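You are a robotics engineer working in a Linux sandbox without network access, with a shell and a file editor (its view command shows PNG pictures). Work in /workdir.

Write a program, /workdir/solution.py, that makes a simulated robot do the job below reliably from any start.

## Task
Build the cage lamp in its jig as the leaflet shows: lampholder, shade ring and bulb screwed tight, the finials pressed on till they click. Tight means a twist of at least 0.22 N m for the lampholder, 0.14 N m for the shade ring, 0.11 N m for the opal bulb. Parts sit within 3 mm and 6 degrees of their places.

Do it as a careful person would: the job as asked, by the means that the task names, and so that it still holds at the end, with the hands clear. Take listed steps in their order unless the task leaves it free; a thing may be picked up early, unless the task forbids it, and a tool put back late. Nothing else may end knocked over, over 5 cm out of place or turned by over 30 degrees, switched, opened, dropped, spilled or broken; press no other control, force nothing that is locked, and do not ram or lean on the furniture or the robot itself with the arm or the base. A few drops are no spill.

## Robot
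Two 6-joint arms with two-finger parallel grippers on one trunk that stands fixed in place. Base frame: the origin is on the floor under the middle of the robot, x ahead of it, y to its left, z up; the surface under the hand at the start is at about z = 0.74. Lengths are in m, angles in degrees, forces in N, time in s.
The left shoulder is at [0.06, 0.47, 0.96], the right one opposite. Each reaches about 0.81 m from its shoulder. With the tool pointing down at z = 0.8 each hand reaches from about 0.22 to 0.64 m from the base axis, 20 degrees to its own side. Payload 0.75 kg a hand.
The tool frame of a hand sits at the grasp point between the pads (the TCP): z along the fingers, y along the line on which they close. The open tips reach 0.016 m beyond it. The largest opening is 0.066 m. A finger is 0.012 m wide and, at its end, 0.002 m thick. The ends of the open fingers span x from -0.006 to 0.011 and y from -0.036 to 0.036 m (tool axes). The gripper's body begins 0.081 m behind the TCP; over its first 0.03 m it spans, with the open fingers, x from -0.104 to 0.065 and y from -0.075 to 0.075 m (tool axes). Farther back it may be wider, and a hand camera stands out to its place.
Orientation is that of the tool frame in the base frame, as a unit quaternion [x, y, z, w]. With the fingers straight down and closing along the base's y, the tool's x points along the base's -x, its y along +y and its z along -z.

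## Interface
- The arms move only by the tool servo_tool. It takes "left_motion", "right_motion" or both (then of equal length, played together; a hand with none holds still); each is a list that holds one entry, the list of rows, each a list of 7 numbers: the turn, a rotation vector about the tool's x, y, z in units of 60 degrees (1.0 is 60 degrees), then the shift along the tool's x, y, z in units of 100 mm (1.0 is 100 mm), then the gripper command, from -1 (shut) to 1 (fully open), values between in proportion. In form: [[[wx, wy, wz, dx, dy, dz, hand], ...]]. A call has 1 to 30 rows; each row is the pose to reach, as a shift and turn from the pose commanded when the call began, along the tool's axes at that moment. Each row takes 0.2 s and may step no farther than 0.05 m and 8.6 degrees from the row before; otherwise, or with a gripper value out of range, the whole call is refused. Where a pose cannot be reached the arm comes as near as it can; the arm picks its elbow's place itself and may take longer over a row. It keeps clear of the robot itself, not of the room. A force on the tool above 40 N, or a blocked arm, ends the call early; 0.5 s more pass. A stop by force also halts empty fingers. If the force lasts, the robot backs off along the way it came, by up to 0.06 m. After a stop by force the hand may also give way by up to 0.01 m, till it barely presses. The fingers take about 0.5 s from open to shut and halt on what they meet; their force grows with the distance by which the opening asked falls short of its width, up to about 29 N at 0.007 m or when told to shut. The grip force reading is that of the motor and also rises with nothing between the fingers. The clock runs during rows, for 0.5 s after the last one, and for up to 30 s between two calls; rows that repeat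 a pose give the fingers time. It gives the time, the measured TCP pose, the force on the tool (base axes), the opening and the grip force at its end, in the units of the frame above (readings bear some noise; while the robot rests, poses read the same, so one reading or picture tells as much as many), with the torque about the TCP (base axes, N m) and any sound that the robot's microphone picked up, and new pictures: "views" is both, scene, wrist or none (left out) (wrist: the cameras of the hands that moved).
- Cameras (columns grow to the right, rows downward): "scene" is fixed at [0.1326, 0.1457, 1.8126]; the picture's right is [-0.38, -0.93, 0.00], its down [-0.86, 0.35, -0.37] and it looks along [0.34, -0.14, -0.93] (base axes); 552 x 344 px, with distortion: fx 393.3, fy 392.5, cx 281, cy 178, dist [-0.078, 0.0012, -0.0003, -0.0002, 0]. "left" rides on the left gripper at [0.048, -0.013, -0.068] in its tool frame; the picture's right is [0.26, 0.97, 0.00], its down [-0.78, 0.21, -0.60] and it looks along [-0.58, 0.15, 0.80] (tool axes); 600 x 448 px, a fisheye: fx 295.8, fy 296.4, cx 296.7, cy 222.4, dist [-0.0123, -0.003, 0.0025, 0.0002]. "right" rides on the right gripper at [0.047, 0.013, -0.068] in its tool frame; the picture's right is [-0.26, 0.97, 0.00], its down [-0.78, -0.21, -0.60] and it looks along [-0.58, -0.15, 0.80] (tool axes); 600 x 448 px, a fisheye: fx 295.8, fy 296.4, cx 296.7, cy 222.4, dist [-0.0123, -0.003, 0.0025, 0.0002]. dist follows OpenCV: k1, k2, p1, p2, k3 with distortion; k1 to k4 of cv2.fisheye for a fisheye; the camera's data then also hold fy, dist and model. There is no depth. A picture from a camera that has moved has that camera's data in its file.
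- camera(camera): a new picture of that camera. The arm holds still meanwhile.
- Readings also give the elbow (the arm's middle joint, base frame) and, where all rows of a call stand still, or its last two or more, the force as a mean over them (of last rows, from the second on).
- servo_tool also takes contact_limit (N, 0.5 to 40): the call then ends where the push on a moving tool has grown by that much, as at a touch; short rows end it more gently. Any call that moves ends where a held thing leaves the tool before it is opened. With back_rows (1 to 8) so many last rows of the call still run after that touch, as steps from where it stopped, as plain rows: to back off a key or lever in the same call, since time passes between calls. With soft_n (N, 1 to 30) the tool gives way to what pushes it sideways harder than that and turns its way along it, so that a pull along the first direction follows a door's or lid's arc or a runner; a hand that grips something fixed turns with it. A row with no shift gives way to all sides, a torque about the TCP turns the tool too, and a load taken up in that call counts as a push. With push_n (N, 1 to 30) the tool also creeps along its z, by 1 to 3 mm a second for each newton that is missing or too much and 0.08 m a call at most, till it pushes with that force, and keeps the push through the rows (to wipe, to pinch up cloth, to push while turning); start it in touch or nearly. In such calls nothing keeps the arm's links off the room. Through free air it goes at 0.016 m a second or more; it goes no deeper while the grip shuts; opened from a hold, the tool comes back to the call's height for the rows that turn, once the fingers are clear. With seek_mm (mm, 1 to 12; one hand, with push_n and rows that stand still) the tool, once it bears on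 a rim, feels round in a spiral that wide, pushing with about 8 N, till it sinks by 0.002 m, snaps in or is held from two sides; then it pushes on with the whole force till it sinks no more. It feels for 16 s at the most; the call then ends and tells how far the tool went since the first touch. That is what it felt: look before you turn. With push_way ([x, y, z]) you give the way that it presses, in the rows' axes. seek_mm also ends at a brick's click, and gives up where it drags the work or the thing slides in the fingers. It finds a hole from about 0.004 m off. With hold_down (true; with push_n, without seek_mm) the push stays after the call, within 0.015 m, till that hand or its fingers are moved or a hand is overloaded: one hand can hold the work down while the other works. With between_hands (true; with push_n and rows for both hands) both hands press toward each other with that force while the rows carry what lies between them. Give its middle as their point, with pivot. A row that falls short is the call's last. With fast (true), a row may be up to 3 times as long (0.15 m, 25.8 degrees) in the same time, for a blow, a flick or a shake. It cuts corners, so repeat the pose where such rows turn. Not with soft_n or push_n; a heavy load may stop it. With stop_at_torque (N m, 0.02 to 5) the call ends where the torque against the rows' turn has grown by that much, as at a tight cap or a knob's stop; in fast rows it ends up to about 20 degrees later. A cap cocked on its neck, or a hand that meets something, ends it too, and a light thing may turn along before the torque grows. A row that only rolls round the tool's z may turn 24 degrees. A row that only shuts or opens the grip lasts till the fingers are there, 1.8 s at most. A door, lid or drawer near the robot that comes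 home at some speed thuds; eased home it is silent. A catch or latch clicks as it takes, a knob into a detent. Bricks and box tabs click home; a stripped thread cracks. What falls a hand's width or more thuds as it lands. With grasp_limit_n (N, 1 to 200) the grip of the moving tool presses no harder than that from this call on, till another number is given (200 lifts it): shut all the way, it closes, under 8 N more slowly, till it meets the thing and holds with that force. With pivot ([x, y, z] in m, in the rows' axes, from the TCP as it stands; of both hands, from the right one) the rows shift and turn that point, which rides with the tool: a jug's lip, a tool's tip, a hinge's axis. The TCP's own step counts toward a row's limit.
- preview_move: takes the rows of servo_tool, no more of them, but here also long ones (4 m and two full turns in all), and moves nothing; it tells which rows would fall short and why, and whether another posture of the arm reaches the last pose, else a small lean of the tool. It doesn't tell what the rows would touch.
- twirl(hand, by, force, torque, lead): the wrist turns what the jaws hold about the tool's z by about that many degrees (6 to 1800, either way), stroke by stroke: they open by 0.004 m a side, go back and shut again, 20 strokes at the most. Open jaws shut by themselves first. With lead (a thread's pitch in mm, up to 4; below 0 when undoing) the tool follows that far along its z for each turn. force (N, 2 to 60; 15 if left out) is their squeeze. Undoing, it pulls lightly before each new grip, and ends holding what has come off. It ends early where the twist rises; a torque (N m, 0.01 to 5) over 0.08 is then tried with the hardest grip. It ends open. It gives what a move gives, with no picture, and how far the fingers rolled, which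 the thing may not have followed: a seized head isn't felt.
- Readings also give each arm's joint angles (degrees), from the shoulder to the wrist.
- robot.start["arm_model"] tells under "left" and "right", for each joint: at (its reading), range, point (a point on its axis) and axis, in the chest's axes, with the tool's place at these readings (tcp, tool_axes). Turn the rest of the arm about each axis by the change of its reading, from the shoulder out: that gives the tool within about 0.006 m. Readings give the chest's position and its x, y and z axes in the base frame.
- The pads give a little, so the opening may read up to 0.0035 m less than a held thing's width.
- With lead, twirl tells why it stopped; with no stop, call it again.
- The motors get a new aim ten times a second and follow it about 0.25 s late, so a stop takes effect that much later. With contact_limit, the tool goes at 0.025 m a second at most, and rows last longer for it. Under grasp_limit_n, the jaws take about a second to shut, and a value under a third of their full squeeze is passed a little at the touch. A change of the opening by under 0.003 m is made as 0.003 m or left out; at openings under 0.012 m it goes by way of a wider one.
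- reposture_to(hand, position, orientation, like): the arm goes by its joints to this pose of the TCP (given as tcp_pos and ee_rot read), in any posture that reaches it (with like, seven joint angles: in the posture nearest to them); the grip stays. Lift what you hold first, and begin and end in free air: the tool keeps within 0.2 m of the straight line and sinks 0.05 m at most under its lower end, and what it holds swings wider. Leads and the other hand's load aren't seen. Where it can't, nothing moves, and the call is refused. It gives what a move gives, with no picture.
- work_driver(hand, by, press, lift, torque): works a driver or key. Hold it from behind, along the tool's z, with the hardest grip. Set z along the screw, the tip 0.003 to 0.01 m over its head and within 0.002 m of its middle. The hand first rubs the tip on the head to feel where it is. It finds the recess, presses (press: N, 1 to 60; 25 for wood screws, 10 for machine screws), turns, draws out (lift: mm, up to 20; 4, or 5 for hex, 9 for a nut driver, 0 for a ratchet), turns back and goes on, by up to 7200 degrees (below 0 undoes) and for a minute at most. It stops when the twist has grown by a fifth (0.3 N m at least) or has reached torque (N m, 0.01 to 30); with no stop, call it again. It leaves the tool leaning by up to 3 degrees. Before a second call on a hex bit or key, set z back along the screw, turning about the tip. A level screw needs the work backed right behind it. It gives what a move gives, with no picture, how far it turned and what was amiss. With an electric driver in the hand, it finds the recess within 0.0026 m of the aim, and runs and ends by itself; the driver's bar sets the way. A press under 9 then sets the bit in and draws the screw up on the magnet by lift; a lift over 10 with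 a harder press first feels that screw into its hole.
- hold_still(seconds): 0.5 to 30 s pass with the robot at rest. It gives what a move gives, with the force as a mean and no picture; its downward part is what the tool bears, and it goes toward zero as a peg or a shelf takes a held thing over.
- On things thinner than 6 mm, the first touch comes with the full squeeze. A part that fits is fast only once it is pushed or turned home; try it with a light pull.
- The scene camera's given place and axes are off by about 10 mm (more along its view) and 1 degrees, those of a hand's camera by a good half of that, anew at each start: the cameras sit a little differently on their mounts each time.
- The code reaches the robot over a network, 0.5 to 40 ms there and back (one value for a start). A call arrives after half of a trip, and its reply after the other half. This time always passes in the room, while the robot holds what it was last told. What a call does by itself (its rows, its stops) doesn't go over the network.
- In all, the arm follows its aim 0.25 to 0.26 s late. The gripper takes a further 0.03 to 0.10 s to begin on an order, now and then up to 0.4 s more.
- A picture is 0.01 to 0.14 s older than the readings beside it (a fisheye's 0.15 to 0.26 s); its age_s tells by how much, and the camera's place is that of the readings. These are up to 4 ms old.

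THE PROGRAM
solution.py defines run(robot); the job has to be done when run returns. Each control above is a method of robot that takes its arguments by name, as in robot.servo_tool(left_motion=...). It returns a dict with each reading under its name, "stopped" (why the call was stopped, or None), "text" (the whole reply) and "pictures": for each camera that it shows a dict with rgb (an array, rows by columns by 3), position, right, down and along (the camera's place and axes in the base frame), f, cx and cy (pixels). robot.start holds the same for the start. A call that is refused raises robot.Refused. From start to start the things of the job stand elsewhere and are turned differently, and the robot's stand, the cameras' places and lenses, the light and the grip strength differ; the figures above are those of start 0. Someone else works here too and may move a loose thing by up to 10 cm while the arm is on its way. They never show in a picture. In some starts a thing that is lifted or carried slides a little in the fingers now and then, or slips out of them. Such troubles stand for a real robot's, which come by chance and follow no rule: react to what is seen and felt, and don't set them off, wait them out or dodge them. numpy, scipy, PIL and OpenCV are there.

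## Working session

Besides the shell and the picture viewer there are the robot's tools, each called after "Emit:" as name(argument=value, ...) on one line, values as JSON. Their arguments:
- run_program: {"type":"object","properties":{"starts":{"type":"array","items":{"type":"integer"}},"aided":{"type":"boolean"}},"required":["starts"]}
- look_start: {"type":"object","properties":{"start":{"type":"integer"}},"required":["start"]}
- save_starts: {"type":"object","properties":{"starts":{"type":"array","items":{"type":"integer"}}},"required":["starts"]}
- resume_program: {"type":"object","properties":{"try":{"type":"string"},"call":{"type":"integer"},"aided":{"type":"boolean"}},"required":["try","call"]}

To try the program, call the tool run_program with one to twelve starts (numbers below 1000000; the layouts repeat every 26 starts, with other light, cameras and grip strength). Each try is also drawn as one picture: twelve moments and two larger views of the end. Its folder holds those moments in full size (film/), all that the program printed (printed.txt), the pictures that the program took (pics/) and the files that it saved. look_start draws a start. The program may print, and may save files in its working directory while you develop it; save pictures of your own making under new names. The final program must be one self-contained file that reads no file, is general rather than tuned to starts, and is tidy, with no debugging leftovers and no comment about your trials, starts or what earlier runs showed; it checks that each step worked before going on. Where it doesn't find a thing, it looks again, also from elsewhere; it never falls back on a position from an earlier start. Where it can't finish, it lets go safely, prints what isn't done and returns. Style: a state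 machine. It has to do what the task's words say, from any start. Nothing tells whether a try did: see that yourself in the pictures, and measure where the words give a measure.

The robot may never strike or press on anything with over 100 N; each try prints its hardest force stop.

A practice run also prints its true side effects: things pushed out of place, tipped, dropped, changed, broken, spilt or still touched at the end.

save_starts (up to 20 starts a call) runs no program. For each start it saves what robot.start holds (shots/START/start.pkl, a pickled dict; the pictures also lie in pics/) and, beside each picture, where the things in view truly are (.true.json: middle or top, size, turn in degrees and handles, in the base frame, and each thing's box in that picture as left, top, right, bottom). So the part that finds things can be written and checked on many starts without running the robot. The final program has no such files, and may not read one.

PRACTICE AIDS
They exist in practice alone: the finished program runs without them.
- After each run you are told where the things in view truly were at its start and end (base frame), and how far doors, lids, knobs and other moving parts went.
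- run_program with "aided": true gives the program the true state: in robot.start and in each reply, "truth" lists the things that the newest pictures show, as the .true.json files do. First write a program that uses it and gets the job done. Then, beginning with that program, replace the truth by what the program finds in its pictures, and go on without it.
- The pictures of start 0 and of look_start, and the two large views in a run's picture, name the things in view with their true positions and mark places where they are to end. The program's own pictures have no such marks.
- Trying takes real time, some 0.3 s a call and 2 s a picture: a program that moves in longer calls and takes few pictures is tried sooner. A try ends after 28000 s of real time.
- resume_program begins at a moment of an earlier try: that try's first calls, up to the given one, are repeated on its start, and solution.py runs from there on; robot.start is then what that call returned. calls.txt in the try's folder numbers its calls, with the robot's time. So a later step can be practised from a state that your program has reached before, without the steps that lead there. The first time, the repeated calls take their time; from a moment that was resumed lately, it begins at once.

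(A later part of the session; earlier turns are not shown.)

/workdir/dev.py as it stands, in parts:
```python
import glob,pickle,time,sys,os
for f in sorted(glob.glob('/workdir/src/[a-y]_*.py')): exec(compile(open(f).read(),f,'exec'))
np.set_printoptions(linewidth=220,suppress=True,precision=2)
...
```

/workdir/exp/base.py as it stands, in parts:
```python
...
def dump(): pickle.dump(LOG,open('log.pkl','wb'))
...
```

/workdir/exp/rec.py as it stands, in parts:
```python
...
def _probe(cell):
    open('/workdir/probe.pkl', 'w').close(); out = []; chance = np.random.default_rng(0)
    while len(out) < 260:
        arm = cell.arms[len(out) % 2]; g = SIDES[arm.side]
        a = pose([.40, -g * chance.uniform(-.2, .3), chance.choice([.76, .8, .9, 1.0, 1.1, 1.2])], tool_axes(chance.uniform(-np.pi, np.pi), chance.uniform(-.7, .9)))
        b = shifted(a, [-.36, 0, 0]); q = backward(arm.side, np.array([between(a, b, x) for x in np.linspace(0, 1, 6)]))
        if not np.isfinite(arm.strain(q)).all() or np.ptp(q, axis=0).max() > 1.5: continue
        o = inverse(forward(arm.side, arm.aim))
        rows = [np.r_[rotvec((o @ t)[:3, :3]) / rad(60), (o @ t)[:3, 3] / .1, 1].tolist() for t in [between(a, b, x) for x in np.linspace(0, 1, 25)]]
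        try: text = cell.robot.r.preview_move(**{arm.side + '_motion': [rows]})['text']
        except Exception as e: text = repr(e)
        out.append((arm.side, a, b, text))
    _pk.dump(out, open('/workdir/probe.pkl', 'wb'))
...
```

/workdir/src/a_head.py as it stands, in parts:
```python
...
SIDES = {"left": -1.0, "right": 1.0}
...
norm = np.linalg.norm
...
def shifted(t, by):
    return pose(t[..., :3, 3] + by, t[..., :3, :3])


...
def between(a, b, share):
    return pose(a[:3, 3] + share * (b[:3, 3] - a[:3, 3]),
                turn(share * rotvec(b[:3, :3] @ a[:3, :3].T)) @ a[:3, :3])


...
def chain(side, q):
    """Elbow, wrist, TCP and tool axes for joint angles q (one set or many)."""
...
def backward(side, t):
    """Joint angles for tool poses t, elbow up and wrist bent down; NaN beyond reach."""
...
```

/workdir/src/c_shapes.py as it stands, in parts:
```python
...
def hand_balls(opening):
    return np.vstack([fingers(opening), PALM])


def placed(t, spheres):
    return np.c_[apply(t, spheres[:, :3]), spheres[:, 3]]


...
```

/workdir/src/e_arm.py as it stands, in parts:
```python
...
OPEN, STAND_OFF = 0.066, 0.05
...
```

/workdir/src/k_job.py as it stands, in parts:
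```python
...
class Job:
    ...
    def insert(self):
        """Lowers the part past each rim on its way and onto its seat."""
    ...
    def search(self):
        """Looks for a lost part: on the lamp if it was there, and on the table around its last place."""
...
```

```bash
cd /workdir && export OMP_NUM_THREADS=1 && cat > exp/trunk.py <<'P'
import sys; sys.path.insert(0,'/workdir')
from dev import *
import re
o=pickle.load(open('/workdir/probe.pkl','rb'))
rows=[]
import collections
print(collections.Counter(re.sub(r'[\d.]+','#',re.sub(r'row [\d, ]+','',x[3]))[:160] for x in o))
out=[]
for side,a,b,text in o:
    m=re.search(r'\(row (\d+): the arm would meet',text)
    ts=[between(a,b,x) for x in np.linspace(0,1,25)]
    k=int(m.group(1))-1 if m else None
    if 'every row' not in text and not m: continue
    out.append((side,ts,k))
    if m:
        t=ts[k]; q=backward(side,t); e,w,p,r=chain(side,q)
        rows.append(np.r_[SIDES[side],k,p,w,e,r[:,0],r[:,2]])
rows=np.array(rows); rows=rows[np.argsort(rows[:,4])]
print(len(rows)); 
for r in rows: print('%+d %2d tcp'%(r[0],r[1]),r[2:5],'wrist',r[5:8],'x',r[11:14],'z',r[14:17])
pickle.dump(out,open('/workdir/v/trunk.pkl','wb'))
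P
python exp/trunk.py | cut -c1-200 | head -130
```

```text
Counter({'every row is in reach': 150, "left hand would fall short: (: the arm would meet the robot's body; short by # m and # degrees; no clear posture reaches the last pose from here)": 45, "right h
91
-1 13 tcp [0.21 0.02 0.76] wrist [0.25 0.03 0.95] x [-0.92 -0.3   0.26] z [-0.25 -0.08 -0.97]
+1 11 tcp [ 0.24 -0.    0.76] wrist [ 0.24 -0.    0.96] x [ 0.68 -0.73 -0.  ] z [-0.  0. -1.]
-1 10 tcp [0.25 0.21 0.76] wrist [0.22 0.14 0.94] x [0.4  0.83 0.4 ] z [ 0.17  0.36 -0.92]
+1 12 tcp [ 0.22 -0.15  0.76] wrist [ 0.27 -0.21  0.94] x [-0.59  0.71  0.39] z [-0.25  0.3  -0.92]
+1 12 tcp [ 0.22 -0.01  0.76] wrist [ 0.27 -0.1   0.93] x [ 0.39 -0.77 -0.5 ] z [-0.23  0.45 -0.86]
+1 11 tcp [ 0.24 -0.03  0.76] wrist [ 0.22 -0.02  0.96] x [ 0.69 -0.72  0.09] z [ 0.06 -0.06 -1.  ]
-1  5 tcp [ 0.33 -0.01  0.76] wrist [0.22 0.04 0.92] x [ 0.74 -0.33  0.59] z [ 0.54 -0.24 -0.81]
+1  9 tcp [0.27 0.02 0.76] wrist [ 0.22 -0.05  0.94] x [-0.49 -0.76 -0.43] z [ 0.24  0.36 -0.9 ]
-1 10 tcp [0.25 0.03 0.76] wrist [0.19 0.05 0.95] x [-0.91  0.27 -0.31] z [ 0.3  -0.09 -0.95]
-1 10 tcp [0.25 0.13 0.76] wrist [0.25 0.12 0.96] x [0.25 0.97 0.07] z [ 0.02  0.06 -1.  ]
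-1  9 tcp [0.27 0.25 0.76] wrist [0.17 0.27 0.93] x [-0.84  0.22 -0.5 ] z [ 0.49 -0.13 -0.86]
+1 11 tcp [ 0.24 -0.27  0.76] wrist [ 0.24 -0.28  0.96] x [-0.66  0.75  0.02] z [-0.01  0.01 -1.  ]
-1 12 tcp [0.22 0.13 0.76] wrist [0.25 0.08 0.95] x [-0.49  0.82  0.3 ] z [-0.15  0.25 -0.95]
-1 12 tcp [0.22 0.29 0.76] wrist [0.22 0.29 0.96] x [ 0.78  0.62 -0.02] z [-0.02 -0.01 -1.  ]
+1 10 tcp [ 0.25 -0.19  0.76] wrist [ 0.24 -0.17  0.96] x [-0.4   0.91 -0.11] z [ 0.05 -0.1  -0.99]
+1 10 tcp [ 0.25 -0.14  0.76] wrist [ 0.22 -0.11  0.96] x [-0.66  0.72 -0.22] z [ 0.15 -0.16 -0.98]
+1 11 tcp [ 0.24 -0.05  0.76] wrist [ 0.24 -0.07  0.96] x [ 0.42 -0.9  -0.09] z [-0.04  0.08 -1.  ]
-1 13 tcp [0.21 0.05 0.76] wrist [0.2  0.04 0.96] x [0.98 0.19 0.05] z [ 0.05  0.01 -1.  ]
-1 11 tcp [0.24 0.02 0.76] wrist [0.21 0.04 0.96] x [ 0.76 -0.63  0.15] z [ 0.12 -0.1  -0.99]
+1 14 tcp [ 0.19 -0.24  0.76] wrist [ 0.23 -0.23  0.96] x [-0.97 -0.16  0.19] z [-0.19 -0.03 -0.98]
-1 11 tcp [0.24 0.14 0.76] wrist [0.24 0.06 0.94] x [-0.11  0.92  0.38] z [-0.05  0.38 -0.92]
-1 12 tcp [0.22 0.05 0.76] wrist [0.26 0.18 0.9 ] x [ 0.22  0.67 -0.71] z [-0.22 -0.67 -0.71]
+1 13 tcp [ 0.21 -0.2   0.76] wrist [ 0.29 -0.15  0.94] x [-0.75 -0.47  0.47] z [-0.4  -0.25 -0.88]
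+1 10 tcp [ 0.25 -0.05  0.76] wrist [ 0.25 -0.06  0.96] x [-0.26 -0.97 -0.04] z [ 0.01  0.04 -1.  ]
-1 10 tcp [0.25 0.12 0.76] wrist [0.25 0.14 0.96] x [-0.25  0.97 -0.08] z [ 0.02 -0.08 -1.  ]
+1 11 tcp [ 0.24 -0.11  0.76] wrist [ 0.24 -0.1   0.96] x [-0.47 -0.88  0.07] z [-0.03 -0.06 -1.  ]
-1  5 tcp [0.33 0.02 0.76] wrist [0.24 0.03 0.94] x [ 0.88 -0.19  0.44] z [ 0.43 -0.09 -0.9 ]
+1 10 tcp [ 0.25 -0.02  0.76] wrist [ 0.25 -0.04  0.96] x [ 0.11 -0.99 -0.06] z [-0.01  0.06 -1.  ]
-1  8 tcp [0.28 0.08 0.76] wrist [ 0.18 -0.    0.91] x [-0.58 -0.5  -0.65] z [ 0.49  0.42 -0.76]
-1  7 tcp [0.3  0.09 0.76] wrist [0.25 0.1  0.95] x [ 0.96 -0.18  0.22] z [ 0.22 -0.04 -0.97]
+1 10 tcp [ 0.25 -0.13  0.76] wrist [ 0.24 -0.17  0.96] x [-0.15 -0.97 -0.2 ] z [ 0.03  0.2  -0.98]
+1 11 tcp [ 0.24 -0.07  0.76] wrist [ 0.26 -0.14  0.95] x [-0.33  0.87  0.37] z [-0.13  0.35 -0.93]
-1 10 tcp [0.25 0.11 0.76] wrist [0.23 0.06 0.95] x [-0.34 -0.91 -0.23] z [ 0.08  0.22 -0.97]
+1 11 tcp [ 0.24 -0.22  0.76] wrist [ 0.24 -0.21  0.96] x [-0.2  -0.98  0.06] z [-0.01 -0.06 -1.  ]
+1  8 tcp [ 0.28 -0.26  0.76] wrist [ 0.22 -0.18  0.93] x [ 0.53 -0.68  0.5 ] z [ 0.31 -0.4  -0.86]
-1 13 tcp [0.21 0.22 0.76] wrist [0.25 0.2  0.95] x [-0.86  0.44  0.26] z [-0.23  0.12 -0.97]
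-1  5 tcp [0.33 0.23 0.76] wrist [0.23 0.24 0.94] x [ 0.88 -0.11  0.46] z [ 0.46 -0.06 -0.89]
+1 10 tcp [ 0.25 -0.14  0.76] wrist [ 0.22 -0.09  0.95] x [ 0.45 -0.84  0.3 ] z [ 0.14 -0.27 -0.95]
-1 10 tcp [0.25 0.04 0.76] wrist [0.18 0.02 0.94] x [-0.88 -0.28 -0.39] z [ 0.37  0.12 -0.92]
-1  9 tcp [0.27 0.21 0.76] wrist [0.15 0.19 0.92] x [-0.81 -0.17 -0.57] z [ 0.55  0.11 -0.82]
+1  5 tcp [ 0.33 -0.24  0.76] wrist [ 0.21 -0.21  0.92] x [ 0.77 -0.2   0.6 ] z [ 0.58 -0.15 -0.8 ]
-1 12 tcp [0.22 0.1  0.76] wrist [0.23 0.11 0.96] x [-0.99 -0.11  0.06] z [-0.06 -0.01 -1.  ]
-1 10 tcp [0.25 0.04 0.76] wrist [0.25 0.04 0.96] x [ 0.35  0.94 -0.  ] z [-0. -0. -1.]
+1 11 tcp [ 0.24 -0.09  0.76] wrist [ 0.26 -0.16  0.95] x [ 0.38 -0.85 -0.36] z [-0.14  0.33 -0.93]
-1 12 tcp [ 0.22 -0.02  0.8 ] wrist [0.24 0.01 1.  ] x [ 0.49  0.84 -0.22] z [-0.11 -0.19 -0.98]
+1  9 tcp [ 0.27 -0.29  0.8 ] wrist [ 0.21 -0.2   0.97] x [ 0.46 -0.7   0.54] z [ 0.3  -0.45 -0.84]
+1 12 tcp [ 0.22 -0.02  0.8 ] wrist [ 0.17 -0.03  0.99] x [-0.93 -0.24 -0.28] z [ 0.27  0.07 -0.96]
-1  5 tcp [0.33 0.24 0.8 ] wrist [0.21 0.19 0.96] x [0.72 0.3  0.62] z [ 0.57  0.24 -0.78]
+1  9 tcp [0.27 0.03 0.8 ] wrist [0.15 0.03 0.96] x [-0.81  0.03 -0.58] z [ 0.58 -0.02 -0.81]
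+1 10 tcp [ 0.25 -0.05  0.8 ] wrist [0.18 0.04 0.96] x [-0.51  0.63 -0.59] z [ 0.37 -0.46 -0.81]
+1  9 tcp [ 0.27 -0.09  0.8 ] wrist [ 0.16 -0.13  0.97] x [-0.78 -0.28 -0.56] z [ 0.53  0.19 -0.83]
-1 10 tcp [0.25 0.25 0.8 ] wrist [0.16 0.27 0.97] x [-0.85  0.22 -0.49] z [ 0.47 -0.12 -0.87]
-1 12 tcp [0.22 0.28 0.8 ] wrist [0.18 0.26 1.  ] x [0.83 0.52 0.21] z [ 0.18  0.11 -0.98]
-1  8 tcp [0.28 0.09 0.8 ] wrist [0.21 0.01 0.97] x [0.54 0.64 0.54] z [ 0.35  0.41 -0.84]
+1 12 tcp [ 0.22 -0.16  0.8 ] wrist [ 0.22 -0.18  1.  ] x [ 0.05 -0.99 -0.12] z [-0.01  0.12 -0.99]
+1 11 tcp [ 0.24 -0.18  0.8 ] wrist [ 0.2  -0.1   0.98] x [-0.4   0.81 -0.43] z [ 0.19 -0.39 -0.9 ]
+1 12 tcp [ 0.22 -0.25  0.8 ] wrist [ 0.24 -0.27  1.  ] x [-0.66  0.74  0.14] z [-0.1   0.11 -0.99]
-1 12 tcp [ 0.22 -0.03  0.8 ] wrist [0.26 0.05 0.98] x [ 0.45  0.78 -0.44] z [-0.22 -0.38 -0.9 ]
+1 11 tcp [0.24 0.01 0.8 ] wrist [ 0.18 -0.04  0.99] x [-0.72 -0.6  -0.35] z [ 0.27  0.23 -0.93]
-1 12 tcp [0.22 0.09 0.8 ] wrist [0.15 0.07 0.99] x [-0.91 -0.21 -0.37] z [ 0.36  0.08 -0.93]
-1 11 tcp [0.24 0.13 0.8 ] wrist [0.15 0.08 0.98] x [-0.77 -0.44 -0.46] z [ 0.4   0.23 -0.89]
-1  9 tcp [0.27 0.06 0.8 ] wrist [0.15 0.04 0.96] x [-0.8  -0.16 -0.57] z [ 0.56  0.11 -0.82]
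-1 12 tcp [0.22 0.26 0.8 ] wrist [0.27 0.15 0.96] x [-0.34  0.72  0.61] z [-0.26  0.55 -0.79]
-1 12 tcp [0.22 0.   0.8 ] wrist [ 0.19 -0.01  1.  ] x [-0.9  -0.41 -0.15] z [ 0.13  0.06 -0.99]
+1 12 tcp [ 0.22 -0.14  0.8 ] wrist [ 0.15 -0.14  0.99] x [-0.93  0.05 -0.37] z [ 0.37 -0.02 -0.93]
+1 11 tcp [ 0.24 -0.19  0.8 ] wrist [ 0.2  -0.13  0.99] x [-0.52  0.79 -0.34] z [ 0.19 -0.29 -0.94]
-1 12 tcp [0.22 0.01 0.8 ] wrist [ 0.23 -0.    1.  ] x [-0.63  0.77  0.08] z [-0.05  0.06 -1.  ]
+1 13 tcp [ 0.21 -0.01  0.8 ] wrist [ 0.31 -0.11  0.94] x [ 0.52 -0.48 -0.71] z [-0.52  0.48 -0.7 ]
-1 14 tcp [0.19 0.23 0.8 ] wrist [0.16 0.23 1.  ] x [ 0.99 -0.02  0.15] z [ 0.15 -0.   -0.99]
+1 13 tcp [0.21 0.   0.8 ] wrist [ 0.27 -0.1   0.96] x [-0.42  0.67  0.62] z [-0.33  0.52 -0.79]
-1 13 tcp [0.21 0.22 0.8 ] wrist [0.16 0.23 0.99] x [ 0.96 -0.18  0.24] z [ 0.23 -0.04 -0.97]
+1 11 tcp [ 0.24 -0.21  0.8 ] wrist [ 0.23 -0.17  1.  ] x [ 0.15 -0.97  0.21] z [ 0.03 -0.21 -0.98]
-1 13 tcp [0.21 0.21 0.8 ] wrist [0.27 0.18 0.99] x [-0.82  0.46  0.35] z [-0.3   0.17 -0.94]
-1  9 tcp [ 0.27 -0.02  0.8 ] wrist [0.13 0.   0.95] x [-0.72  0.15 -0.68] z [ 0.67 -0.14 -0.73]
-1  6 tcp [0.31 0.02 0.8 ] wrist [0.2  0.08 0.96] x [ 0.68 -0.41  0.62] z [ 0.53 -0.32 -0.79]
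+1 14 tcp [ 0.19 -0.03  0.8 ] wrist [ 0.27 -0.07  0.98] x [ 0.81 -0.4  -0.43] z [-0.39  0.19 -0.9 ]
+1 12 tcp [ 0.22 -0.1   0.8 ] wrist [ 0.2  -0.09  1.  ] x [ 0.83 -0.54  0.13] z [ 0.11 -0.07 -0.99]
-1 11 tcp [0.24 0.11 0.8 ] wrist [0.2  0.13 1.  ] x [-0.73  0.66 -0.2 ] z [ 0.15 -0.14 -0.98]
-1 14 tcp [0.19 0.15 0.8 ] wrist [0.31 0.14 0.96] x [ 0.79 -0.09 -0.61] z [-0.6   0.07 -0.8 ]
+1 13 tcp [ 0.21 -0.21  0.8 ] wrist [ 0.25 -0.23  0.99] x [ 0.82 -0.5  -0.27] z [-0.23  0.14 -0.96]
+1 12 tcp [ 0.22 -0.04  0.8 ] wrist [ 0.22 -0.03  1.  ] x [-0.27  0.96 -0.03] z [ 0.01 -0.03 -1.  ]
-1 12 tcp [0.22 0.29 0.8 ] wrist [0.21 0.29 1.  ] x [0.87 0.49 0.05] z [ 0.04  0.02 -1.  ]
+1 14 tcp [ 0.19 -0.21  0.8 ] wrist [ 0.33 -0.24  0.94] x [ 0.69 -0.18 -0.7 ] z [-0.68  0.18 -0.71]
+1 14 tcp [ 0.19 -0.13  0.8 ] wrist [ 0.27 -0.17  0.98] x [-0.8   0.38  0.46] z [-0.42  0.2  -0.89]
-1 12 tcp [0.22 0.08 0.8 ] wrist [0.26 0.18 0.97] x [ 0.31  0.81 -0.5 ] z [-0.18 -0.47 -0.86]
-1 12 tcp [0.22 0.09 0.8 ] wrist [0.19 0.07 1.  ] x [0.89 0.42 0.19] z [ 0.17  0.08 -0.98]
+1 12 tcp [ 0.22 -0.15  0.8 ] wrist [ 0.24 -0.18  1.  ] x [ 0.46 -0.87 -0.17] z [-0.08  0.15 -0.99]
+1 13 tcp [ 0.21 -0.11  0.8 ] wrist [ 0.18 -0.11  1.  ] x [ 0.96 -0.25  0.11] z [ 0.11 -0.03 -0.99]
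+1 12 tcp [ 0.22 -0.08  0.8 ] wrist [ 0.23 -0.15  0.99] x [ 0.11 -0.93 -0.35] z [-0.04  0.35 -0.94]
+1  0 tcp [0.4  0.03 0.9 ] wrist [ 0.4 -0.   1.1] x [ 0.08 -0.98 -0.18] z [-0.02  0.18 -0.98]
+1  0 tcp [0.4  0.05 1.  ] wrist [0.28 0.03 1.16] x [-0.77 -0.14 -0.62] z [ 0.61  0.11 -0.79]
```

View /workdir/runs/015_start11/film.png

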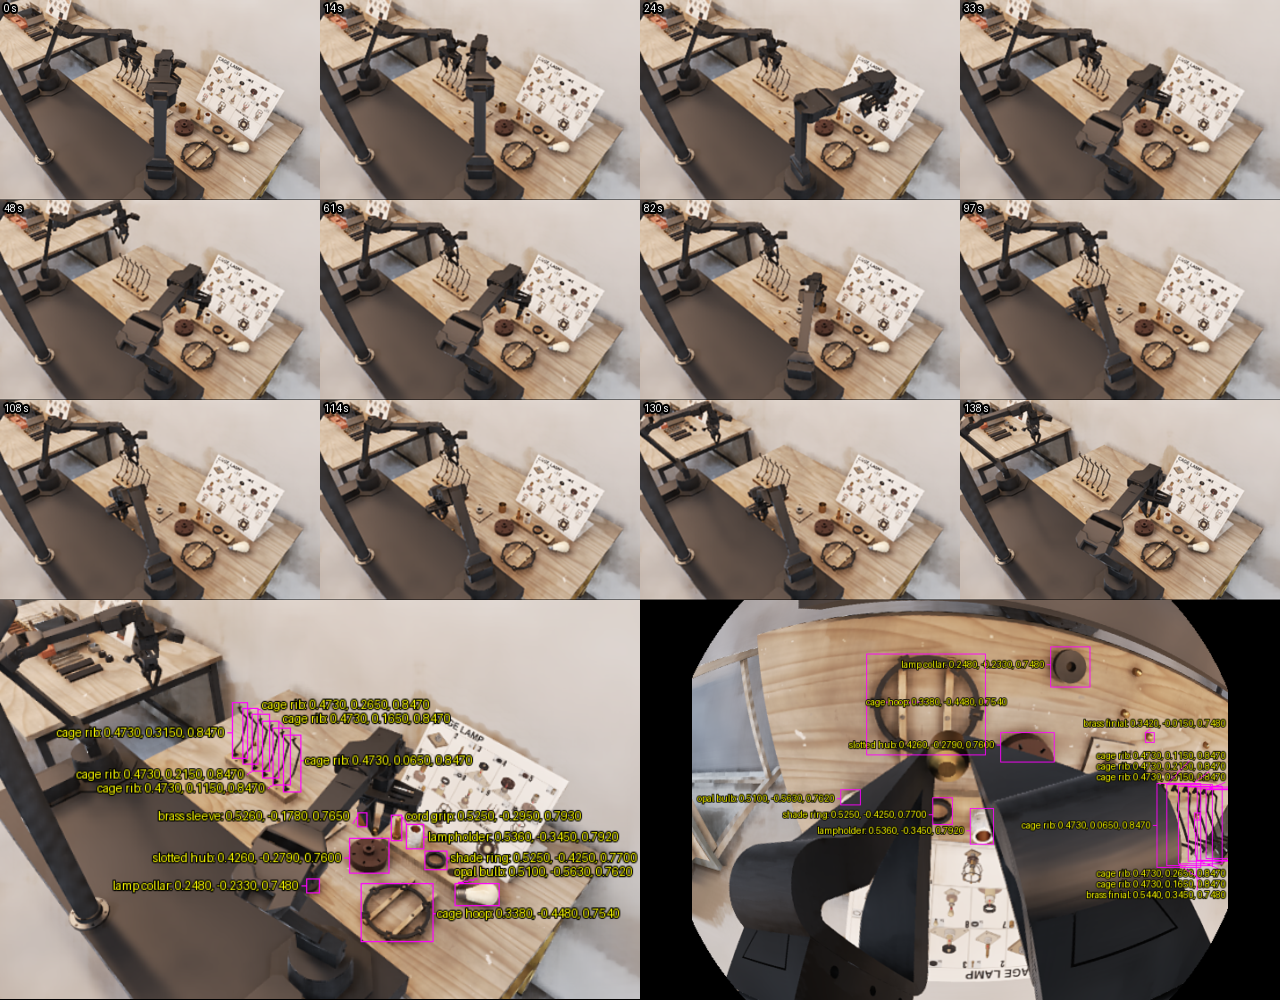

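```bash
cd /workdir && export OMP_NUM_THREADS=1 && cat > exp/trunk2.py <<'P'
import sys; sys.path.insert(0,'/workdir')
from dev import *
from scipy.optimize import minimize
out=pickle.load(open('/workdir/v/trunk.pkl','rb'))
B=[between(ts[k-1],ts[k],.3) for s,ts,k in out if k]
H=hand_balls(OPEN)
def gap(t,x0,z0,H=H):
    s=placed(t,H); d=np.c_[s[:,0]-x0,s[:,2]-z0]
    g=norm(np.maximum(d,0),axis=1)+np.minimum(d.max(1),0)-s[:,3]
    return g.min(),g.argmin()
for x0 in (.16,.18,.2,.22):
  print(x0,[ '%.0f±%.1f'%(np.mean(g)*1e3,np.std(g)*1e3) for z0 in (.81,.82,.83,.84,.85,.86,.87) for g in [[gap(t,x0,z0)[0] for t in B]]])
r=minimize(lambda p: np.std([gap(t,*p)[0] for t in B]),[.19,.83],method='Nelder-Mead'); print(r.x,r.fun)
g=np.array([gap(t,*r.x) for t in B]); o=np.argsort(g[:,0]); 
for k in list(o[:8])+list(o[-14:]): print('%.1f'%(g[k,0]*1e3),H[int(g[k,1])]*1e3)
# free: minimal gap among poses that were in reach
print('min gap ok',sorted(min(gap(t,*r.x)[0] for t in ts[:k])*1e3 for s,ts,k in out if k is None)[:10])
P
python exp/trunk2.py
```

```text
0.16 ['20±8.3', '16±8.0', '11±8.4', '7±9.0', '5±10.2', '3±11.6', '1±12.2']
0.18 ['4±8.8', '0±8.5', '-4±7.1', '-9±7.0', '-13±7.8', '-15±8.8', '-16±10.0']
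0.2 ['-10±9.4', '-14±8.1', '-18±8.2', '-21±8.0', '-25±6.6', '-29±6.6', '-33±7.6']
0.22 ['-21±10.9', '-26±10.0', '-30±9.1', '-34±8.1', '-38±8.2', '-41±8.0', '-45±6.6']
[0.19 0.85] 0.00638753943514645
-38.6 [ 58.1  18.1 -96.1  17. ]
-38.5 [ 58.1  18.1 -96.1  17. ]
-34.6 [ 58.1 -18.1 -96.1  17. ]
-34.2 [ 58.1 -18.1 -96.1  17. ]
-33.1 [ -86.5   20.5 -134.5   25. ]
-32.3 [-27.5 -69.5 -89.   15. ]
-31.4 [ -86.5   20.5 -134.5   25. ]
-31.3 [ 58.1 -18.1 -96.1  17. ]
-14.1 [-1.26 34.42 15.    1.5 ]
-13.9 [ 15.91  47.87 -43.71  12.62]
-13.9 [-14.04 -44.92 -30.18  10.41]
-13.8 [ -9.   69.5 -89.   15. ]
-13.8 [ -9.  -69.5 -89.   15. ]
-13.6 [ 15.91 -47.87 -43.71  12.62]
-12.9 [-18.9  -47.87 -43.71  12.62]
-12.7 [ 15.91 -47.87 -43.71  12.62]
-12.3 [ 58.1  18.1 -73.9  17. ]
-12.2 [ 58.1  18.1 -96.1  17. ]
-11.8 [-18.9   47.87 -43.71  12.62]
-11.0 [-1.26 34.42 15.    1.5 ]
-10.6 [ 15.91 -47.87 -43.71  12.62]
-8.1 [-1.26 34.42 15.    1.5 ]
min gap ok [np.float64(34.003078061310696), np.float64(34.009743771270585), np.float64(34.01856134325026), np.float64(34.046585466856406), np.float64(34.1286676109655), np.float64(34.134636353688244), np.float64(34.154280220451916), np.float64(34.20718299620834), np.float64(34.282840165381465), np.float64(34.3637205642206)]
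```

```bash
cd /workdir && export OMP_NUM_THREADS=1 && cat > exp/trunk3.py <<'P'
import sys; sys.path.insert(0,'/workdir')
from dev import *
import re
from scipy.optimize import least_squares
o=pickle.load(open('/workdir/probe.pkl','rb')); B=[]
for side,a,b,text in o:
    m=re.search(r'\(row (\d+): the arm would meet the robot.s body; short by ([\d.]+) m and ([\d.]+)',text)
    if m and int(m.group(1))>1:
        k=int(m.group(1))-1; B.append((between(a,b,k/24),float(m.group(2)),float(m.group(3))))
print(sorted(b[1] for b in B)); print(sorted(b[2] for b in B)[-10:])
T=np.array([shifted(t,[min(d,.015),0,0]) for t,d,a in B])
def gaps(S,x0,z0):
    S=np.vstack([S,S*[1,-1,1,1]]); P=np.einsum('nij,kj->nki',T[:,:3,:3],S[:,:3])+T[:,None,:3,3]
    d=np.stack([P[...,0]-x0,P[...,2]-z0],-1); return norm(np.maximum(d,0),axis=-1)+np.minimum(d.max(-1),0)-S[:,3]
H=hand_balls(OPEN)
for x0 in (.15,.16,.17,.18,.19):
  print(x0,[ '%.0f±%.1f'%(np.mean(g)*1e3,np.std(g)*1e3) for z0 in (.81,.82,.83,.84,.85,.86,.87) for g in [gaps(H,x0,z0).min(1)]])
best=None; rng=np.random.default_rng(0)
S0=np.array([[0,.034,0,.015],[0,.045,-.04,.03],[0,.06,-.09,.03],[.04,0,-.09,.03],[-.08,.01,-.13,.035],[0,0,-.2,.04]])
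for it in range(40):
    s=S0+rng.normal(0,.008,S0.shape)
    r=least_squares(lambda p: np.r_[gaps(p[2:].reshape(-1,4),*p[:2]).min(1)*1e3,(p[2:]-S0.ravel())*50,(p[:2]-[.16,.833])*100],np.r_[.16,.833,s.ravel()],loss='soft_l1')
    if best is None or r.cost<best.cost: best=r
print(best.x[:2],best.x[2:].reshape(-1,4)*1e3); g=gaps(best.x[2:].reshape(-1,4),*best.x[:2]); print(np.sort(g.min(1))*1e3, np.bincount(g.argmin(1)%len(S0)))
P
python exp/trunk3.py
```

```text
[0.004, 0.004, 0.004, 0.004, 0.004, 0.004, 0.004, 0.004, 0.005, 0.005, 0.005, 0.005, 0.005, 0.005, 0.006, 0.006, 0.006, 0.006, 0.006, 0.006, 0.007, 0.007, 0.007, 0.007, 0.007, 0.007, 0.008, 0.008, 0.008, 0.008, 0.008, 0.008, 0.009, 0.009, 0.009, 0.009, 0.009, 0.01, 0.01, 0.01, 0.01, 0.01, 0.01, 0.01, 0.01, 0.011, 0.011, 0.012, 0.012, 0.012, 0.012, 0.012, 0.012, 0.012, 0.013, 0.013, 0.013, 0.013, 0.013, 0.013, 0.013, 0.013, 0.013, 0.013, 0.013, 0.014, 0.014, 0.014, 0.014, 0.014, 0.014, 0.014, 0.015, 0.015, 0.015, 0.015, 0.016, 0.016, 0.016, 0.016, 0.016, 0.016, 0.017, 0.017, 0.017, 0.017, 0.018, 0.018, 0.018]
[0.0, 0.0, 0.0, 0.0, 0.0, 0.0, 0.0, 0.0, 0.0, 0.0]
0.15 ['28±7.2', '23±7.3', '19±7.9', '16±8.9', '13±10.4', '11±11.5', '9±11.9']
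0.16 ['20±7.3', '15±6.8', '11±7.1', '7±7.6', '5±8.9', '3±10.5', '1±11.4']
0.17 ['12±7.6', '8±6.8', '3±6.5', '-2±6.7', '-4±7.6', '-6±8.8', '-8±10.4']
0.18 ['4±7.8', '-0±7.1', '-4±6.2', '-9±5.9', '-13±6.5', '-15±7.5', '-16±8.7']
0.19 ['-4±7.9', '-8±7.3', '-11±6.9', '-15±6.0', '-20±5.6', '-23±6.4', '-25±7.4']
[0.2  0.84] [[   0.42   33.29    2.96   -9.06]
 [  -0.35   39.19  -50.66   11.7 ]
 [   0.03   47.15  -85.94   11.91]
 [  55.73   -2.2   -69.66   -5.44]
 [ -85.42    1.98 -110.73   10.09]
 [   0.22   -0.27 -198.7    41.81]]
[-6.4  -6.14 -5.04 -4.92 -3.83 -3.19 -2.85 -2.81 -2.51 -2.25 -2.24 -2.19 -2.12 -1.79 -1.75 -1.69 -1.44 -1.14 -1.13 -0.95 -0.95 -0.84 -0.65 -0.5  -0.48 -0.45 -0.44 -0.43 -0.41 -0.39 -0.39 -0.32 -0.31 -0.28 -0.25 -0.22
 -0.1  -0.07 -0.06 -0.05 -0.05 -0.02  0.    0.04  0.09  0.09  0.14  0.17  0.2   0.21  0.22  0.22  0.25  0.31  0.31  0.35  0.38  0.39  0.41  0.44  0.48  0.52  0.56  0.56  0.57  0.61  0.61  0.62  0.68  0.69  0.73  0.92
  0.93  0.94  1.02  1.02  1.09  1.32  1.33  1.53  1.53  1.55  1.56  1.58  1.89  2.15  2.19  2.42  2.42] [ 4 39 25 10 11]
```

```bash
cd /workdir && export OMP_NUM_THREADS=1 && grep -v camera runs/015_start13/log.txt | sed -n '/STOCK/,$p' | cut -c1-600; cat mock.py; cat src/d_vision.py
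```

```text
  STOCK jig[466 -105 756] racks[454 -92 752] leaflet[739 -314 873] rib[520 60 846] rib[521 110 846] rib[521 160 846] rib[522 210 846] rib[522 259 846] rib[523 309 846] cord grip[568 -300 793] hub[345 -9 760] hoop[399 -420 755] collar[312 -163 748] shade ring[567 -431 770] sleeve[446 -199 765] bulb[568 -195 762] lampholder[575 -359 792] finial[409 153 748] finial[370 258 748] finial[493 -20 748] finial[295 104 748] finial[541 -89 748] finial[285 174 748]
TIDY  (call 25, 56s, cpu 12) wall 03:06:10
  PLAN finial right cost 1.2 lean 23>23
FETCH finial (call 25, 56s, cpu 15) wall 03:06:15
  27 74.3s servo l21   w66.0 F[-0 -1 -0] T[0.09 -0.14 0.01]  
  28 79.5s servo r23  hold[1.4 1.2 -48.8][-0.1 0.2 0.1] w32.9 F[7 10 -1] T[-0.17 0.12 -0.10]  
  FIT 0029_2_finial 1 finial 0.63/92 d[-2.0 -0.1 0.0][0.0 0.0 0.0] drift [-0.5 -0.0 0.2]
GRASP finial (call 28, 80s, cpu 15) wall 03:06:38
  30 82.1s servo r10  hold[-1.3 -0.2 -0.5][-0.1 -0.1 0.2] w32.9 F[6 7 -2] T[-0.11 0.19 -0.10]  
  31 83.1s servo r1 grasp_limit_n=200  hold[-0.8 -0.6 -1.3][0.2 -0.0 0.3] w13.9 F[-5 -7 0] T[0.21 -0.11 0.09]  
  32 85.0s servo r7  seat[212.9 -77.3 34.5][0.0 0.3 -30.5] w13.9 F[8 10 -2] T[-0.17 0.11 -0.08]  
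BRING finial (call 32, 85s, cpu 15) wall 03:06:45
  33 88.6s servo r15  seat[-1.3 0.5 12.8][0.1 -0.0 0.2] w13.9 F[0 -2 -2] T[0.20 -0.06 0.15]  
SET_DOWN finial (call 33, 89s, cpu 15) wall 03:06:52
  34 90.6s servo r7  seat[1.0 1.9 -0.6][0.3 -0.1 0.0] w13.9 F[0 2 -1] T[-0.06 -0.06 -0.02]  
  35 91.5s servo r1 grasp_limit_n=200  hold[-0.7 -0.3 -1.4][0.1 0.0 -0.0] w32.9 F[-0 0 -0] T[0.18 0.00 0.07]  
  36 93.7s servo r8  hold[-0.5 0.7 -51.7][-0.0 0.2 0.1] w32.9 F[2 8 -2] T[-0.18 0.08 -0.07]  
TIDY finial (call 36, 94s, cpu 15) wall 03:06:58
  PLAN finial right cost 0.9 lean 12>12
FETCH finial (call 36, 94s, cpu 16) wall 03:06:59
  37 98.1s servo r16  hold[-0.4 -2.2 -49.5][0.0 0.3 0.2] w32.9 F[-6 -6 -2] T[0.14 -0.15 0.05]  
  FIT 0038_3_finial 1 finial 0.03/96 d[0.1 -0.3 0.0][0.0 0.0 0.0] drift [0.0 -0.1 0.0]
  SETBACK the finial is not where it was
RECOVER finial (call 37, 98s, cpu 16) wall 03:07:06
SEARCH finial (call 37, 98s, cpu 16) wall 03:07:06
  39 103.7s servo r23   w65.7 F[3 2 -0] T[-0.05 0.15 0.01]  
  41 109.2s servo r23   w65.7 F[-4 -5 -3] T[0.18 -0.12 0.09]  
  43 114.9s servo r23   w65.7 F[4 2 -0] T[-0.05 0.01 0.05]  
CHOOSE  (call 43, 115s, cpu 18) wall 03:07:30
from dev import *
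import traceback
class Robot:
    """kinematic stand-in: the arms follow their aims exactly"""
    def __init__(s):
        s.t=0; s.calls=0; s.pics=0; s.cmd={k:forward(k,posture(k,*PARK)) for k in SIDES}; s.w={k:.066 for k in SIDES}; s.job=None
        s.start=s.reply(); s.start['pictures']={k:s.pic(k) for k in SIDES}
    def mount(s,k):
        g=SIDES[k]; return pose([.048,.013*g,-.068],Rotation.from_matrix(np.array([[-.26*g,.97,0],[-.78,-.21*g,-.6],[-.58,-.15*g,.8]]).T).as_matrix())
    def now(s,k):
        q=backward(k,s.cmd[k]); 
        if s.job: a=[a for a in s.job.cell.arms if a.side==k][0]; q=2*q-a.led(q)
        return forward(k,q)
    def pic(s,k):
        c=s.now(k)@s.mount(k)
        return dict(position=c[:3,3],right=c[:3,0],down=c[:3,1],along=c[:3,2],f=295.8,fy=296.4,cx=296.7,cy=222.4,dist=[-.0123,-.003,.0025,.0002],rgb=np.zeros((448,600,3),np.uint8))
    def reply(s):
        r=dict(stopped=None,text='click',time_s=s.t); s.calls+=1
        for k in SIDES:
            t=s.now(k); r.update({k+'_tcp_pos':t[:3,3],k+'_ee_rot':Rotation.from_matrix(t[:3,:3]).as_quat(),k+'_width':s.w[k],k+'_ft_force':[0,0,0],k+'_torque':[0,0,0]})
        return r
    def camera(s,camera): s.pics+=1; return dict(pictures={camera:s.pic(camera)})
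    def reposture_to(s,hand,position,orientation,like): s.cmd[hand]=pose(position,Rotation.from_quat(orientation).as_matrix()); s.t+=.8; return s.reply()
    def servo_tool(s,**k):
        for side in SIDES:
            if side+'_motion' in k:
                rows=np.array(k[side+'_motion'][0]); assert len(rows)<=30 and np.isfinite(rows).all(); r=rows[-1]
                s.cmd[side]=s.cmd[side]@pose(r[3:6]*.1,turn(r[:3]*rad(60))); s.t+=.2*len(rows)+.5
                w=(r[6]+1)/2*.066
                if 'stop_at_torque' in k: s.job.turner.twist=9; s.job.turner.turns=4
                s.w[side]=w if w>0 else (s.w[side] if s.shut.get(side) else s.job.carry.width-.001); s.shut[side]=w==0
        return s.reply()
    shut={}
    class Refused(Exception): pass
class FakeFit:
    def __init__(s,guesses,views):
        s.places={t:t.place for g in guesses for t in g.things}; s.support={t:.8 for t in s.places}; s.drifts=np.zeros((len(views),3))
Cell.measure=lambda s,g,v,*a:FakeFit(g,v)
import dev
_route=dev.route; STATS=[]
def _r(arm,goal,ob,margin=0.022):
    t=time.time(); p=_route(arm,goal,ob,margin)
    STATS.append((time.time()-t,margin,-1 if p is None else len(p),0 if p is None else travel(np.vstack([arm.q,p])[1:],np.vstack([arm.q,p])[:-1]).sum()/max(.05,travel(arm.q,goal)))); return p
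dev.route=_r
def mock(n,verbose=True,hook=None):
    r=Robot(); job=Job(r); r.job=job; c=job.cell
    c.things=[Thing(a,b) for a,b in pickle.load(open('/workdir/shots/%d/found.pkl'%n,'rb'))]; c.floor=TABLE
    for a in c.arms: a.read(r.reply()); a.take_aim()
    state=job.tidy; t0=time.time(); line=''
    while state:
        t1=time.time(); name=state.__name__
        try: state=state()
        except Setback as e:
            print(n,'SETBACK in',name,e); break
        if verbose and name in('choose','tidy') and state==job.fetch:
            def d(k):
                a=k.thing.place@k.hold; b=k.goal@k.hold
                return '%s%.1f(%d>%d)'%(k.arm.side[0],k.cost,np.degrees(np.arccos(-a[2,2])),np.degrees(np.arccos(-b[2,2])))
            line+=' %s:%s%s'%(job.carry.thing.name[:4],'+'.join(d(k) for k in job.carries),'' if job.carries[-1].seat.base else '*')
        if hook: hook(job,name)
        if time.time()-t1>4: line+=' [%s %.0fs]'%(name,time.time()-t1)
    print(n,c.jig.place[:2,3],'cpu %.0f sim %.0f calls %d pics %d'%(time.time()-t0,r.t,r.calls,r.pics),line,flush=True)
    print('   routes %d, %.0fs, slow:'%(len(STATS),sum(s[0] for s in STATS)),' '.join('%.0fs/%g/%d/%.1f'%s for s in STATS if s[0]>1.5 or s[2]<0)); STATS.clear()
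    return job
if __name__=='__main__':
    for n in sys.argv[1:]: mock(int(n))
# --------------------------------------------------------------- measuring

def hidden(eye, points, spheres, depth=0.005):
    """Which points lie behind any of the spheres (rows of centre and radius)."""
    rays, ways = points - eye, spheres[:, :3] - eye
    far, near = norm(rays, axis=1), norm(ways, axis=1)
    rays, ways = rays / far[:, None], ways / near[:, None]
    size = np.arcsin(np.minimum(spheres[:, 3] / near, 1))
    middle = unit(rays.mean(0))
    reach = np.arccos(np.clip(rays @ middle, -1, 1)).max()
    keep = (np.arccos(np.clip(ways @ middle, -1, 1)) < reach + size) & (near < far.max()) & (size < 1.5)
    return ((rays @ ways[keep].T > np.cos(size[keep])) & (near[keep] < far[:, None] - depth)).any(1)


def visible_edges(thing, place, eye, spheres, most):
    """The edge points of a thing that show from an eye, and which of them are outlines."""
    s = thing.shape
    sight = unit(apply(inverse(place), eye) - s.points)
    facing = (s.faces * sight[:, None]).sum(-1) > 0.02
    outline = (facing[:, 0] != facing[:, 1]) | (s.marked & facing[:, 0])
    keep = (outline | (facing.all(1) & s.sharp)) & (np.abs((s.ways * sight).sum(1)) < 0.93)
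    index = np.flatnonzero(keep)
    index = index[np.unique(np.linspace(0, len(index) - 1, most).astype(int))]
    points = apply(place, s.points[index])
    own = np.c_[apply(place, s.beads), np.full(len(s.beads), 0.75 * BEAD)]
    index = index[~(hidden(eye, points, own, 0.007) | hidden(eye, points, spheres))]
    return index, outline[index]


class Trace:
    """A thing's edges as one view should show them, and the steps in the picture across each."""

    PEAKS, ROUGHNESS = 5, 0.0002

    def __init__(self, view, thing, place, spheres, reach, most=300):
        s = thing.shape
        index, outline = visible_edges(thing, place, view.eye, np.vstack([spheres, view.robot]), most)
        seen = view.inside(view.project(apply(place, s.points[index])), 6)
        index, self.outline = index[seen], outline[seen]
        self.points = apply(place, s.points[index])
        self.pixels = view.project(self.points)
        slopes = (view.project(self.points[:, None] + 1e-5 * np.eye(3)) - self.pixels[:, None]) / 1e-5
        along, out = (np.einsum("ni,nij->nj", v[index] @ place[:3, :3].T, slopes) for v in (s.ways, s.outward))
        along = unit(along)
        self.across = along[:, ::-1] * [1, -1]
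        self.across *= np.where((self.across * out).sum(1) < 0, -1, 1)[:, None]
        self.slide = np.einsum("nij,nj->ni", slopes, self.across)
        self.scale = norm(self.slide, axis=1)
        self.steps, self.strengths = self.find_steps(view, along, reach, s.tones[index] * self.outline)
        self.strengths *= np.where(self.outline, 1, 0.5)[:, None]

    def find_steps(self, view, along, reach, tones):
        if not len(along):
            return np.zeros((2, 0, self.PEAKS))
        offsets = np.arange(-reach - 2, reach + 3)
        line = self.pixels[:, None] + offsets[:, None] * self.across[:, None]
        colours = sum(sample(view.rgb, line + k * along[:, None]) for k in (-1.2, 0, 1.2)) / 3
        change = (colours[:, 2:] - colours[:, :-2]) / 2
        size = norm(change, axis=-1)
        contrast = norm(change / (colours[:, 1:-1] + 30), axis=-1)
        strength = contrast ** 2 / (contrast ** 2 + 0.06 ** 2)
        strength *= np.where((change @ [0, 1, 2]) * tones[:, None] > 0, 0.35, 1)
        before, here, after = size[:, :-2], size[:, 1:-1], size[:, 2:]
        strength = strength[:, 1:-1] * (here > before) * (here >= after)
        steps = offsets[2:-2] + (after - before) / np.maximum(4 * here - 2 * before - 2 * after, 1e-6)
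        best = np.argsort(-strength, axis=1)[:, :self.PEAKS]
        return np.take_along_axis(np.clip(steps, -reach, reach), best, 1), np.take_along_axis(strength, best, 1)

    def agreement(self, offsets, width):
        """How well each step in the picture fits its edge, were the edges moved by offsets."""
        widths = np.hypot(width, self.ROUGHNESS * width ** 2 * self.scale)
        return self.strengths * np.exp(-0.5 * ((self.steps - offsets[:, None]) / widths[:, None]) ** 2)


def freedom(shift=0.0, tilt=0.0, spin=0.0, lift=0.0):
    """The ways that a thing may be off, as columns of twists about its middle: metres and degrees."""
    return np.diag([shift, shift, lift, rad(tilt), rad(tilt), rad(spin)])


def swings(thing, point, axes, angles):
    """The freedom of a thing to swing by some degrees about each of three axes through a point."""
    turns = axes.T * rad(angles)[:, None]
    return np.hstack([np.cross(turns, thing.middle - point), turns]).T


class Guess:
    """Things that move as one within the freedom of the first, and how much of each way they have used."""

    def __init__(self, things, ways=freedom()):
        if len(things) == 1 and things[0].round:
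            axis = things[0].place[:3, 2]
            ways = np.vstack([ways[:3], ways[3:] - np.outer(axis, axis @ ways[3:])])
        self.things, self.pivot = things, things[0].middle
        self.ways = ways[:, norm(ways, axis=0) > 1e-9]
        self.amounts = np.zeros(self.ways.shape[1])

    @property
    def move(self):
        twist = self.ways @ self.amounts
        return shifted(turned(np.eye(4), twist[3:], self.pivot), twist[:3])

    def traces(self, view, drift, screens, reach, most):
        return [Trace(view, thing, shifted(self.move @ thing.place, drift), screens[thing], reach, most)
                for thing in self.things]

    def slopes(self, trace):
        """How far each edge point moves across its edge in the picture with each way."""
        return np.hstack([trace.slide, np.cross(trace.points - apply(self.move, self.pivot), trace.slide)]) @ self.ways

    def search(self, views, drifts, screens):
        """Takes the amounts, up to two or three, at which most edges meet steps."""
        scale = max(view.focal[0] / norm(view.eye - self.pivot) for view in views)
        slack = norm(self.ways[:3], axis=1).max() + self.things[0].shape.radius * norm(self.ways[3:], axis=1).max() / 2
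        reach = int(np.clip(2.5 * slack * scale, 5, 40))
        traces = [trace for view, drift in zip(views, drifts)
                  for trace in self.traces(view, drift, screens, reach, 500 // max(2, len(views), len(self.things)))]
        slopes = np.float32(np.concatenate([self.slopes(trace) for trace in traces]))
        if len(slopes) < 8:
            return self.amounts
        grid, rows = np.arange(-reach - 4, reach + 4.5, 0.5), np.arange(len(slopes))
        steps, strengths = (np.concatenate([getattr(t, n) for t in traces]) for n in ("steps", "strengths"))
        chance = np.random.default_rng(0)
        tries = chance.normal(size=(2000, len(self.amounts)))
        stride = 1 / np.sqrt((slopes ** 2).mean(0) * len(self.amounts) + 4)
        for width in np.geomspace(max(1.2, reach / 8), 1, 5):
            table = (strengths[..., None] * np.exp(-0.5 * ((steps[..., None] - grid) / width) ** 2)).max(1)
            cells = np.clip(2 * (np.float32(tries) @ slopes.T - grid[0]) + 0.5, 0, len(grid) - 1).astype(int)
            scores = table[rows, cells].mean(1) - (0.003 + 0.6 / len(slopes)) * (tries ** 2).sum(1)
            best = tries[np.argsort(-scores)[:40]]
            spread = 1.5 * width * stride * chance.normal(size=(800, len(stride)))
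            tries = np.vstack([best, np.repeat(best, 20, 0) + spread])
        self.amounts = best[0]
        return self.amounts


class Fit:
    """Sets the poses of some things so that their edges agree with the views. Each view may have
    drifted a little, which the landmarks among the things tell."""

    def __init__(self, guesses, views, spheres_without, drift=0.0006, landmarks=()):
        self.guesses, self.views, self.drift = guesses, views, drift
        self.screens = {thing: spheres_without(thing) for guess in guesses for thing in guess.things}
        self.drifts = np.zeros((len(views), 3))
        for k, view in enumerate(views if landmarks else ()):
            self.drifts[k] = drift * Guess(landmarks, freedom(drift, lift=drift)).search([view], [0], self.screens)
        for guess in guesses:
            if guess.ways.size:
                guess.search(views, self.drifts, self.screens)
        for _ in range(2):
            self.refine()
        self.places = {thing: guess.move @ thing.place for guess in guesses for thing in guess.things}

    def refine(self):
        state = np.concatenate([guess.amounts for guess in self.guesses] + [self.drifts.ravel() / self.drift])
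        ends = np.cumsum([0] + [len(guess.amounts) for guess in self.guesses] + [3] * len(self.views))
        blocks = []
        for k, guess in enumerate(self.guesses):
            for n, (view, drift) in enumerate(zip(self.views, self.drifts), len(self.guesses)):
                reach = int(np.clip(0.003 * view.focal[0] / norm(view.eye - guess.pivot), 6, 14))
                for thing, trace in zip(guess.things, guess.traces(view, drift, self.screens, reach, 300)):
                    slopes = np.zeros((len(trace.points), len(state)))
                    slopes[:, ends[k]:ends[k + 1]] = guess.slopes(trace)
                    slopes[:, ends[n]:ends[n + 1]] = trace.slide * self.drift
                    blocks.append((thing, trace, slopes))
        change = np.zeros(len(state))
        for width in (2, 2, 1.5, 1.2, 1, 0.8, 0.8, 0.8):
            normal, pull = np.eye(len(state)), -state
            for _, trace, slopes in blocks:
                fits = trace.agreement(slopes @ change, width)
                weights = 0.4 * trace.strengths * fits / (fits.sum(1, keepdims=True) + 0.1)
                weights /= 1 + (trace.ROUGHNESS * trace.scale[:, None]) ** 2
                normal += slopes.T @ (slopes * weights.sum(1)[:, None])
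                pull += slopes.T @ (weights * trace.steps).sum(1)
            change = np.linalg.solve(normal, pull)
        for k, guess in enumerate(self.guesses):
            guess.amounts = (state + change)[ends[k]:ends[k + 1]]
        self.drifts = (state + change)[ends[len(self.guesses)]:].reshape(-1, 3) * self.drift
        self.seen, met = Counter(), Counter()
        for thing, trace, slopes in blocks:
            self.seen[thing] += trace.outline.sum()
            met[thing] += trace.agreement(slopes @ change, 1.2).max(1)[trace.outline].sum()
        self.support = {thing: met[thing] / (count + 3) for thing, count in self.seen.items()}
```

```bash
cd /workdir && for n in 1 5 6 11 12 13 14 15 17 18 20 22; do echo -n "$n: "; grep STOCK runs/015_start$n/log.txt | grep -oE '[a-z ]+\[' | sort | uniq -c | tr -d '[' | awk '{printf "%s%s ", $NF, ($1>1?"x"$1:"")}'; echo; done; cat showfit.py
```

```text
1: bulb collar grip finialx6 hoop hub jig lampholder leaflet racks ribx6 ring sleeve 
5: bulb collar grip finialx6 hoop hub jig lampholder leaflet racks ribx6 ring sleeve 
6: bulb collar grip finialx6 hoop hub jig lampholder leaflet racks ribx6 ring sleeve 
11: bulb collar grip finialx6 hoop hub jig lampholder leaflet racks ribx6 ring sleeve 
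12: bulb collar grip finialx6 hoop hub jig lampholder leaflet racks ribx6 ring sleeve 
13: bulb collar grip finialx6 hoop hub jig lampholder leaflet racks ribx6 ring sleeve 
14: bulb collar grip finialx6 hoop hub jig lampholder leaflet racks ribx6 ring sleeve 
15: bulb collar grip finialx6 hoop hub jig lampholder leaflet racks ribx6 ring sleeve 
17: bulb collar grip finialx6 hoop hub jig lampholder leaflet racks ribx6 ring sleeve 
18: bulb collar grip finialx6 hoop hub jig lampholder leaflet racks ribx6 ring sleeve 
20: bulb collar grip finialx6 hoop hub jig lampholder leaflet racks ribx6 ring 
22: bulb collar grip finialx6 hoop hub jig lampholder leaflet racks ribx6 ring sleeve 
from dev import *
exec(compile(open('/workdir/exp/rec.py').read().split('class _Robot')[0],'rec','exec'))
def loadfit(pat): return _load(sorted(glob.glob('/workdir/runs/'+pat))[-1])
def pics(d,k=0,size=450,half=None,centre=None,draw=True,gamma=.7):
    c=d['cell']; old=[t.place for t,_ in d['guesses']]
    for (t,_),p in zip(d['guesses'],d['places']): t.place=p
    T=[t for t,_ in d['guesses']]; T=T[k:]+T[:k]
    out=[overlay(v,T,half=half,size=size,centre=centre,spheres=lambda t:c.spheres([t]),draw=draw,gamma=gamma) for v in d['views']]
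    for (t,_),p in zip(d['guesses'],old): t.place=p
    return out
if __name__=='__main__':
    ims=[]
    for p in sys.argv[1:]: ims+=pics(loadfit(p))
    grid(ims,min(len(ims),4 if len(ims)>6 else 3 if len(ims)>4 else len(ims)))
```

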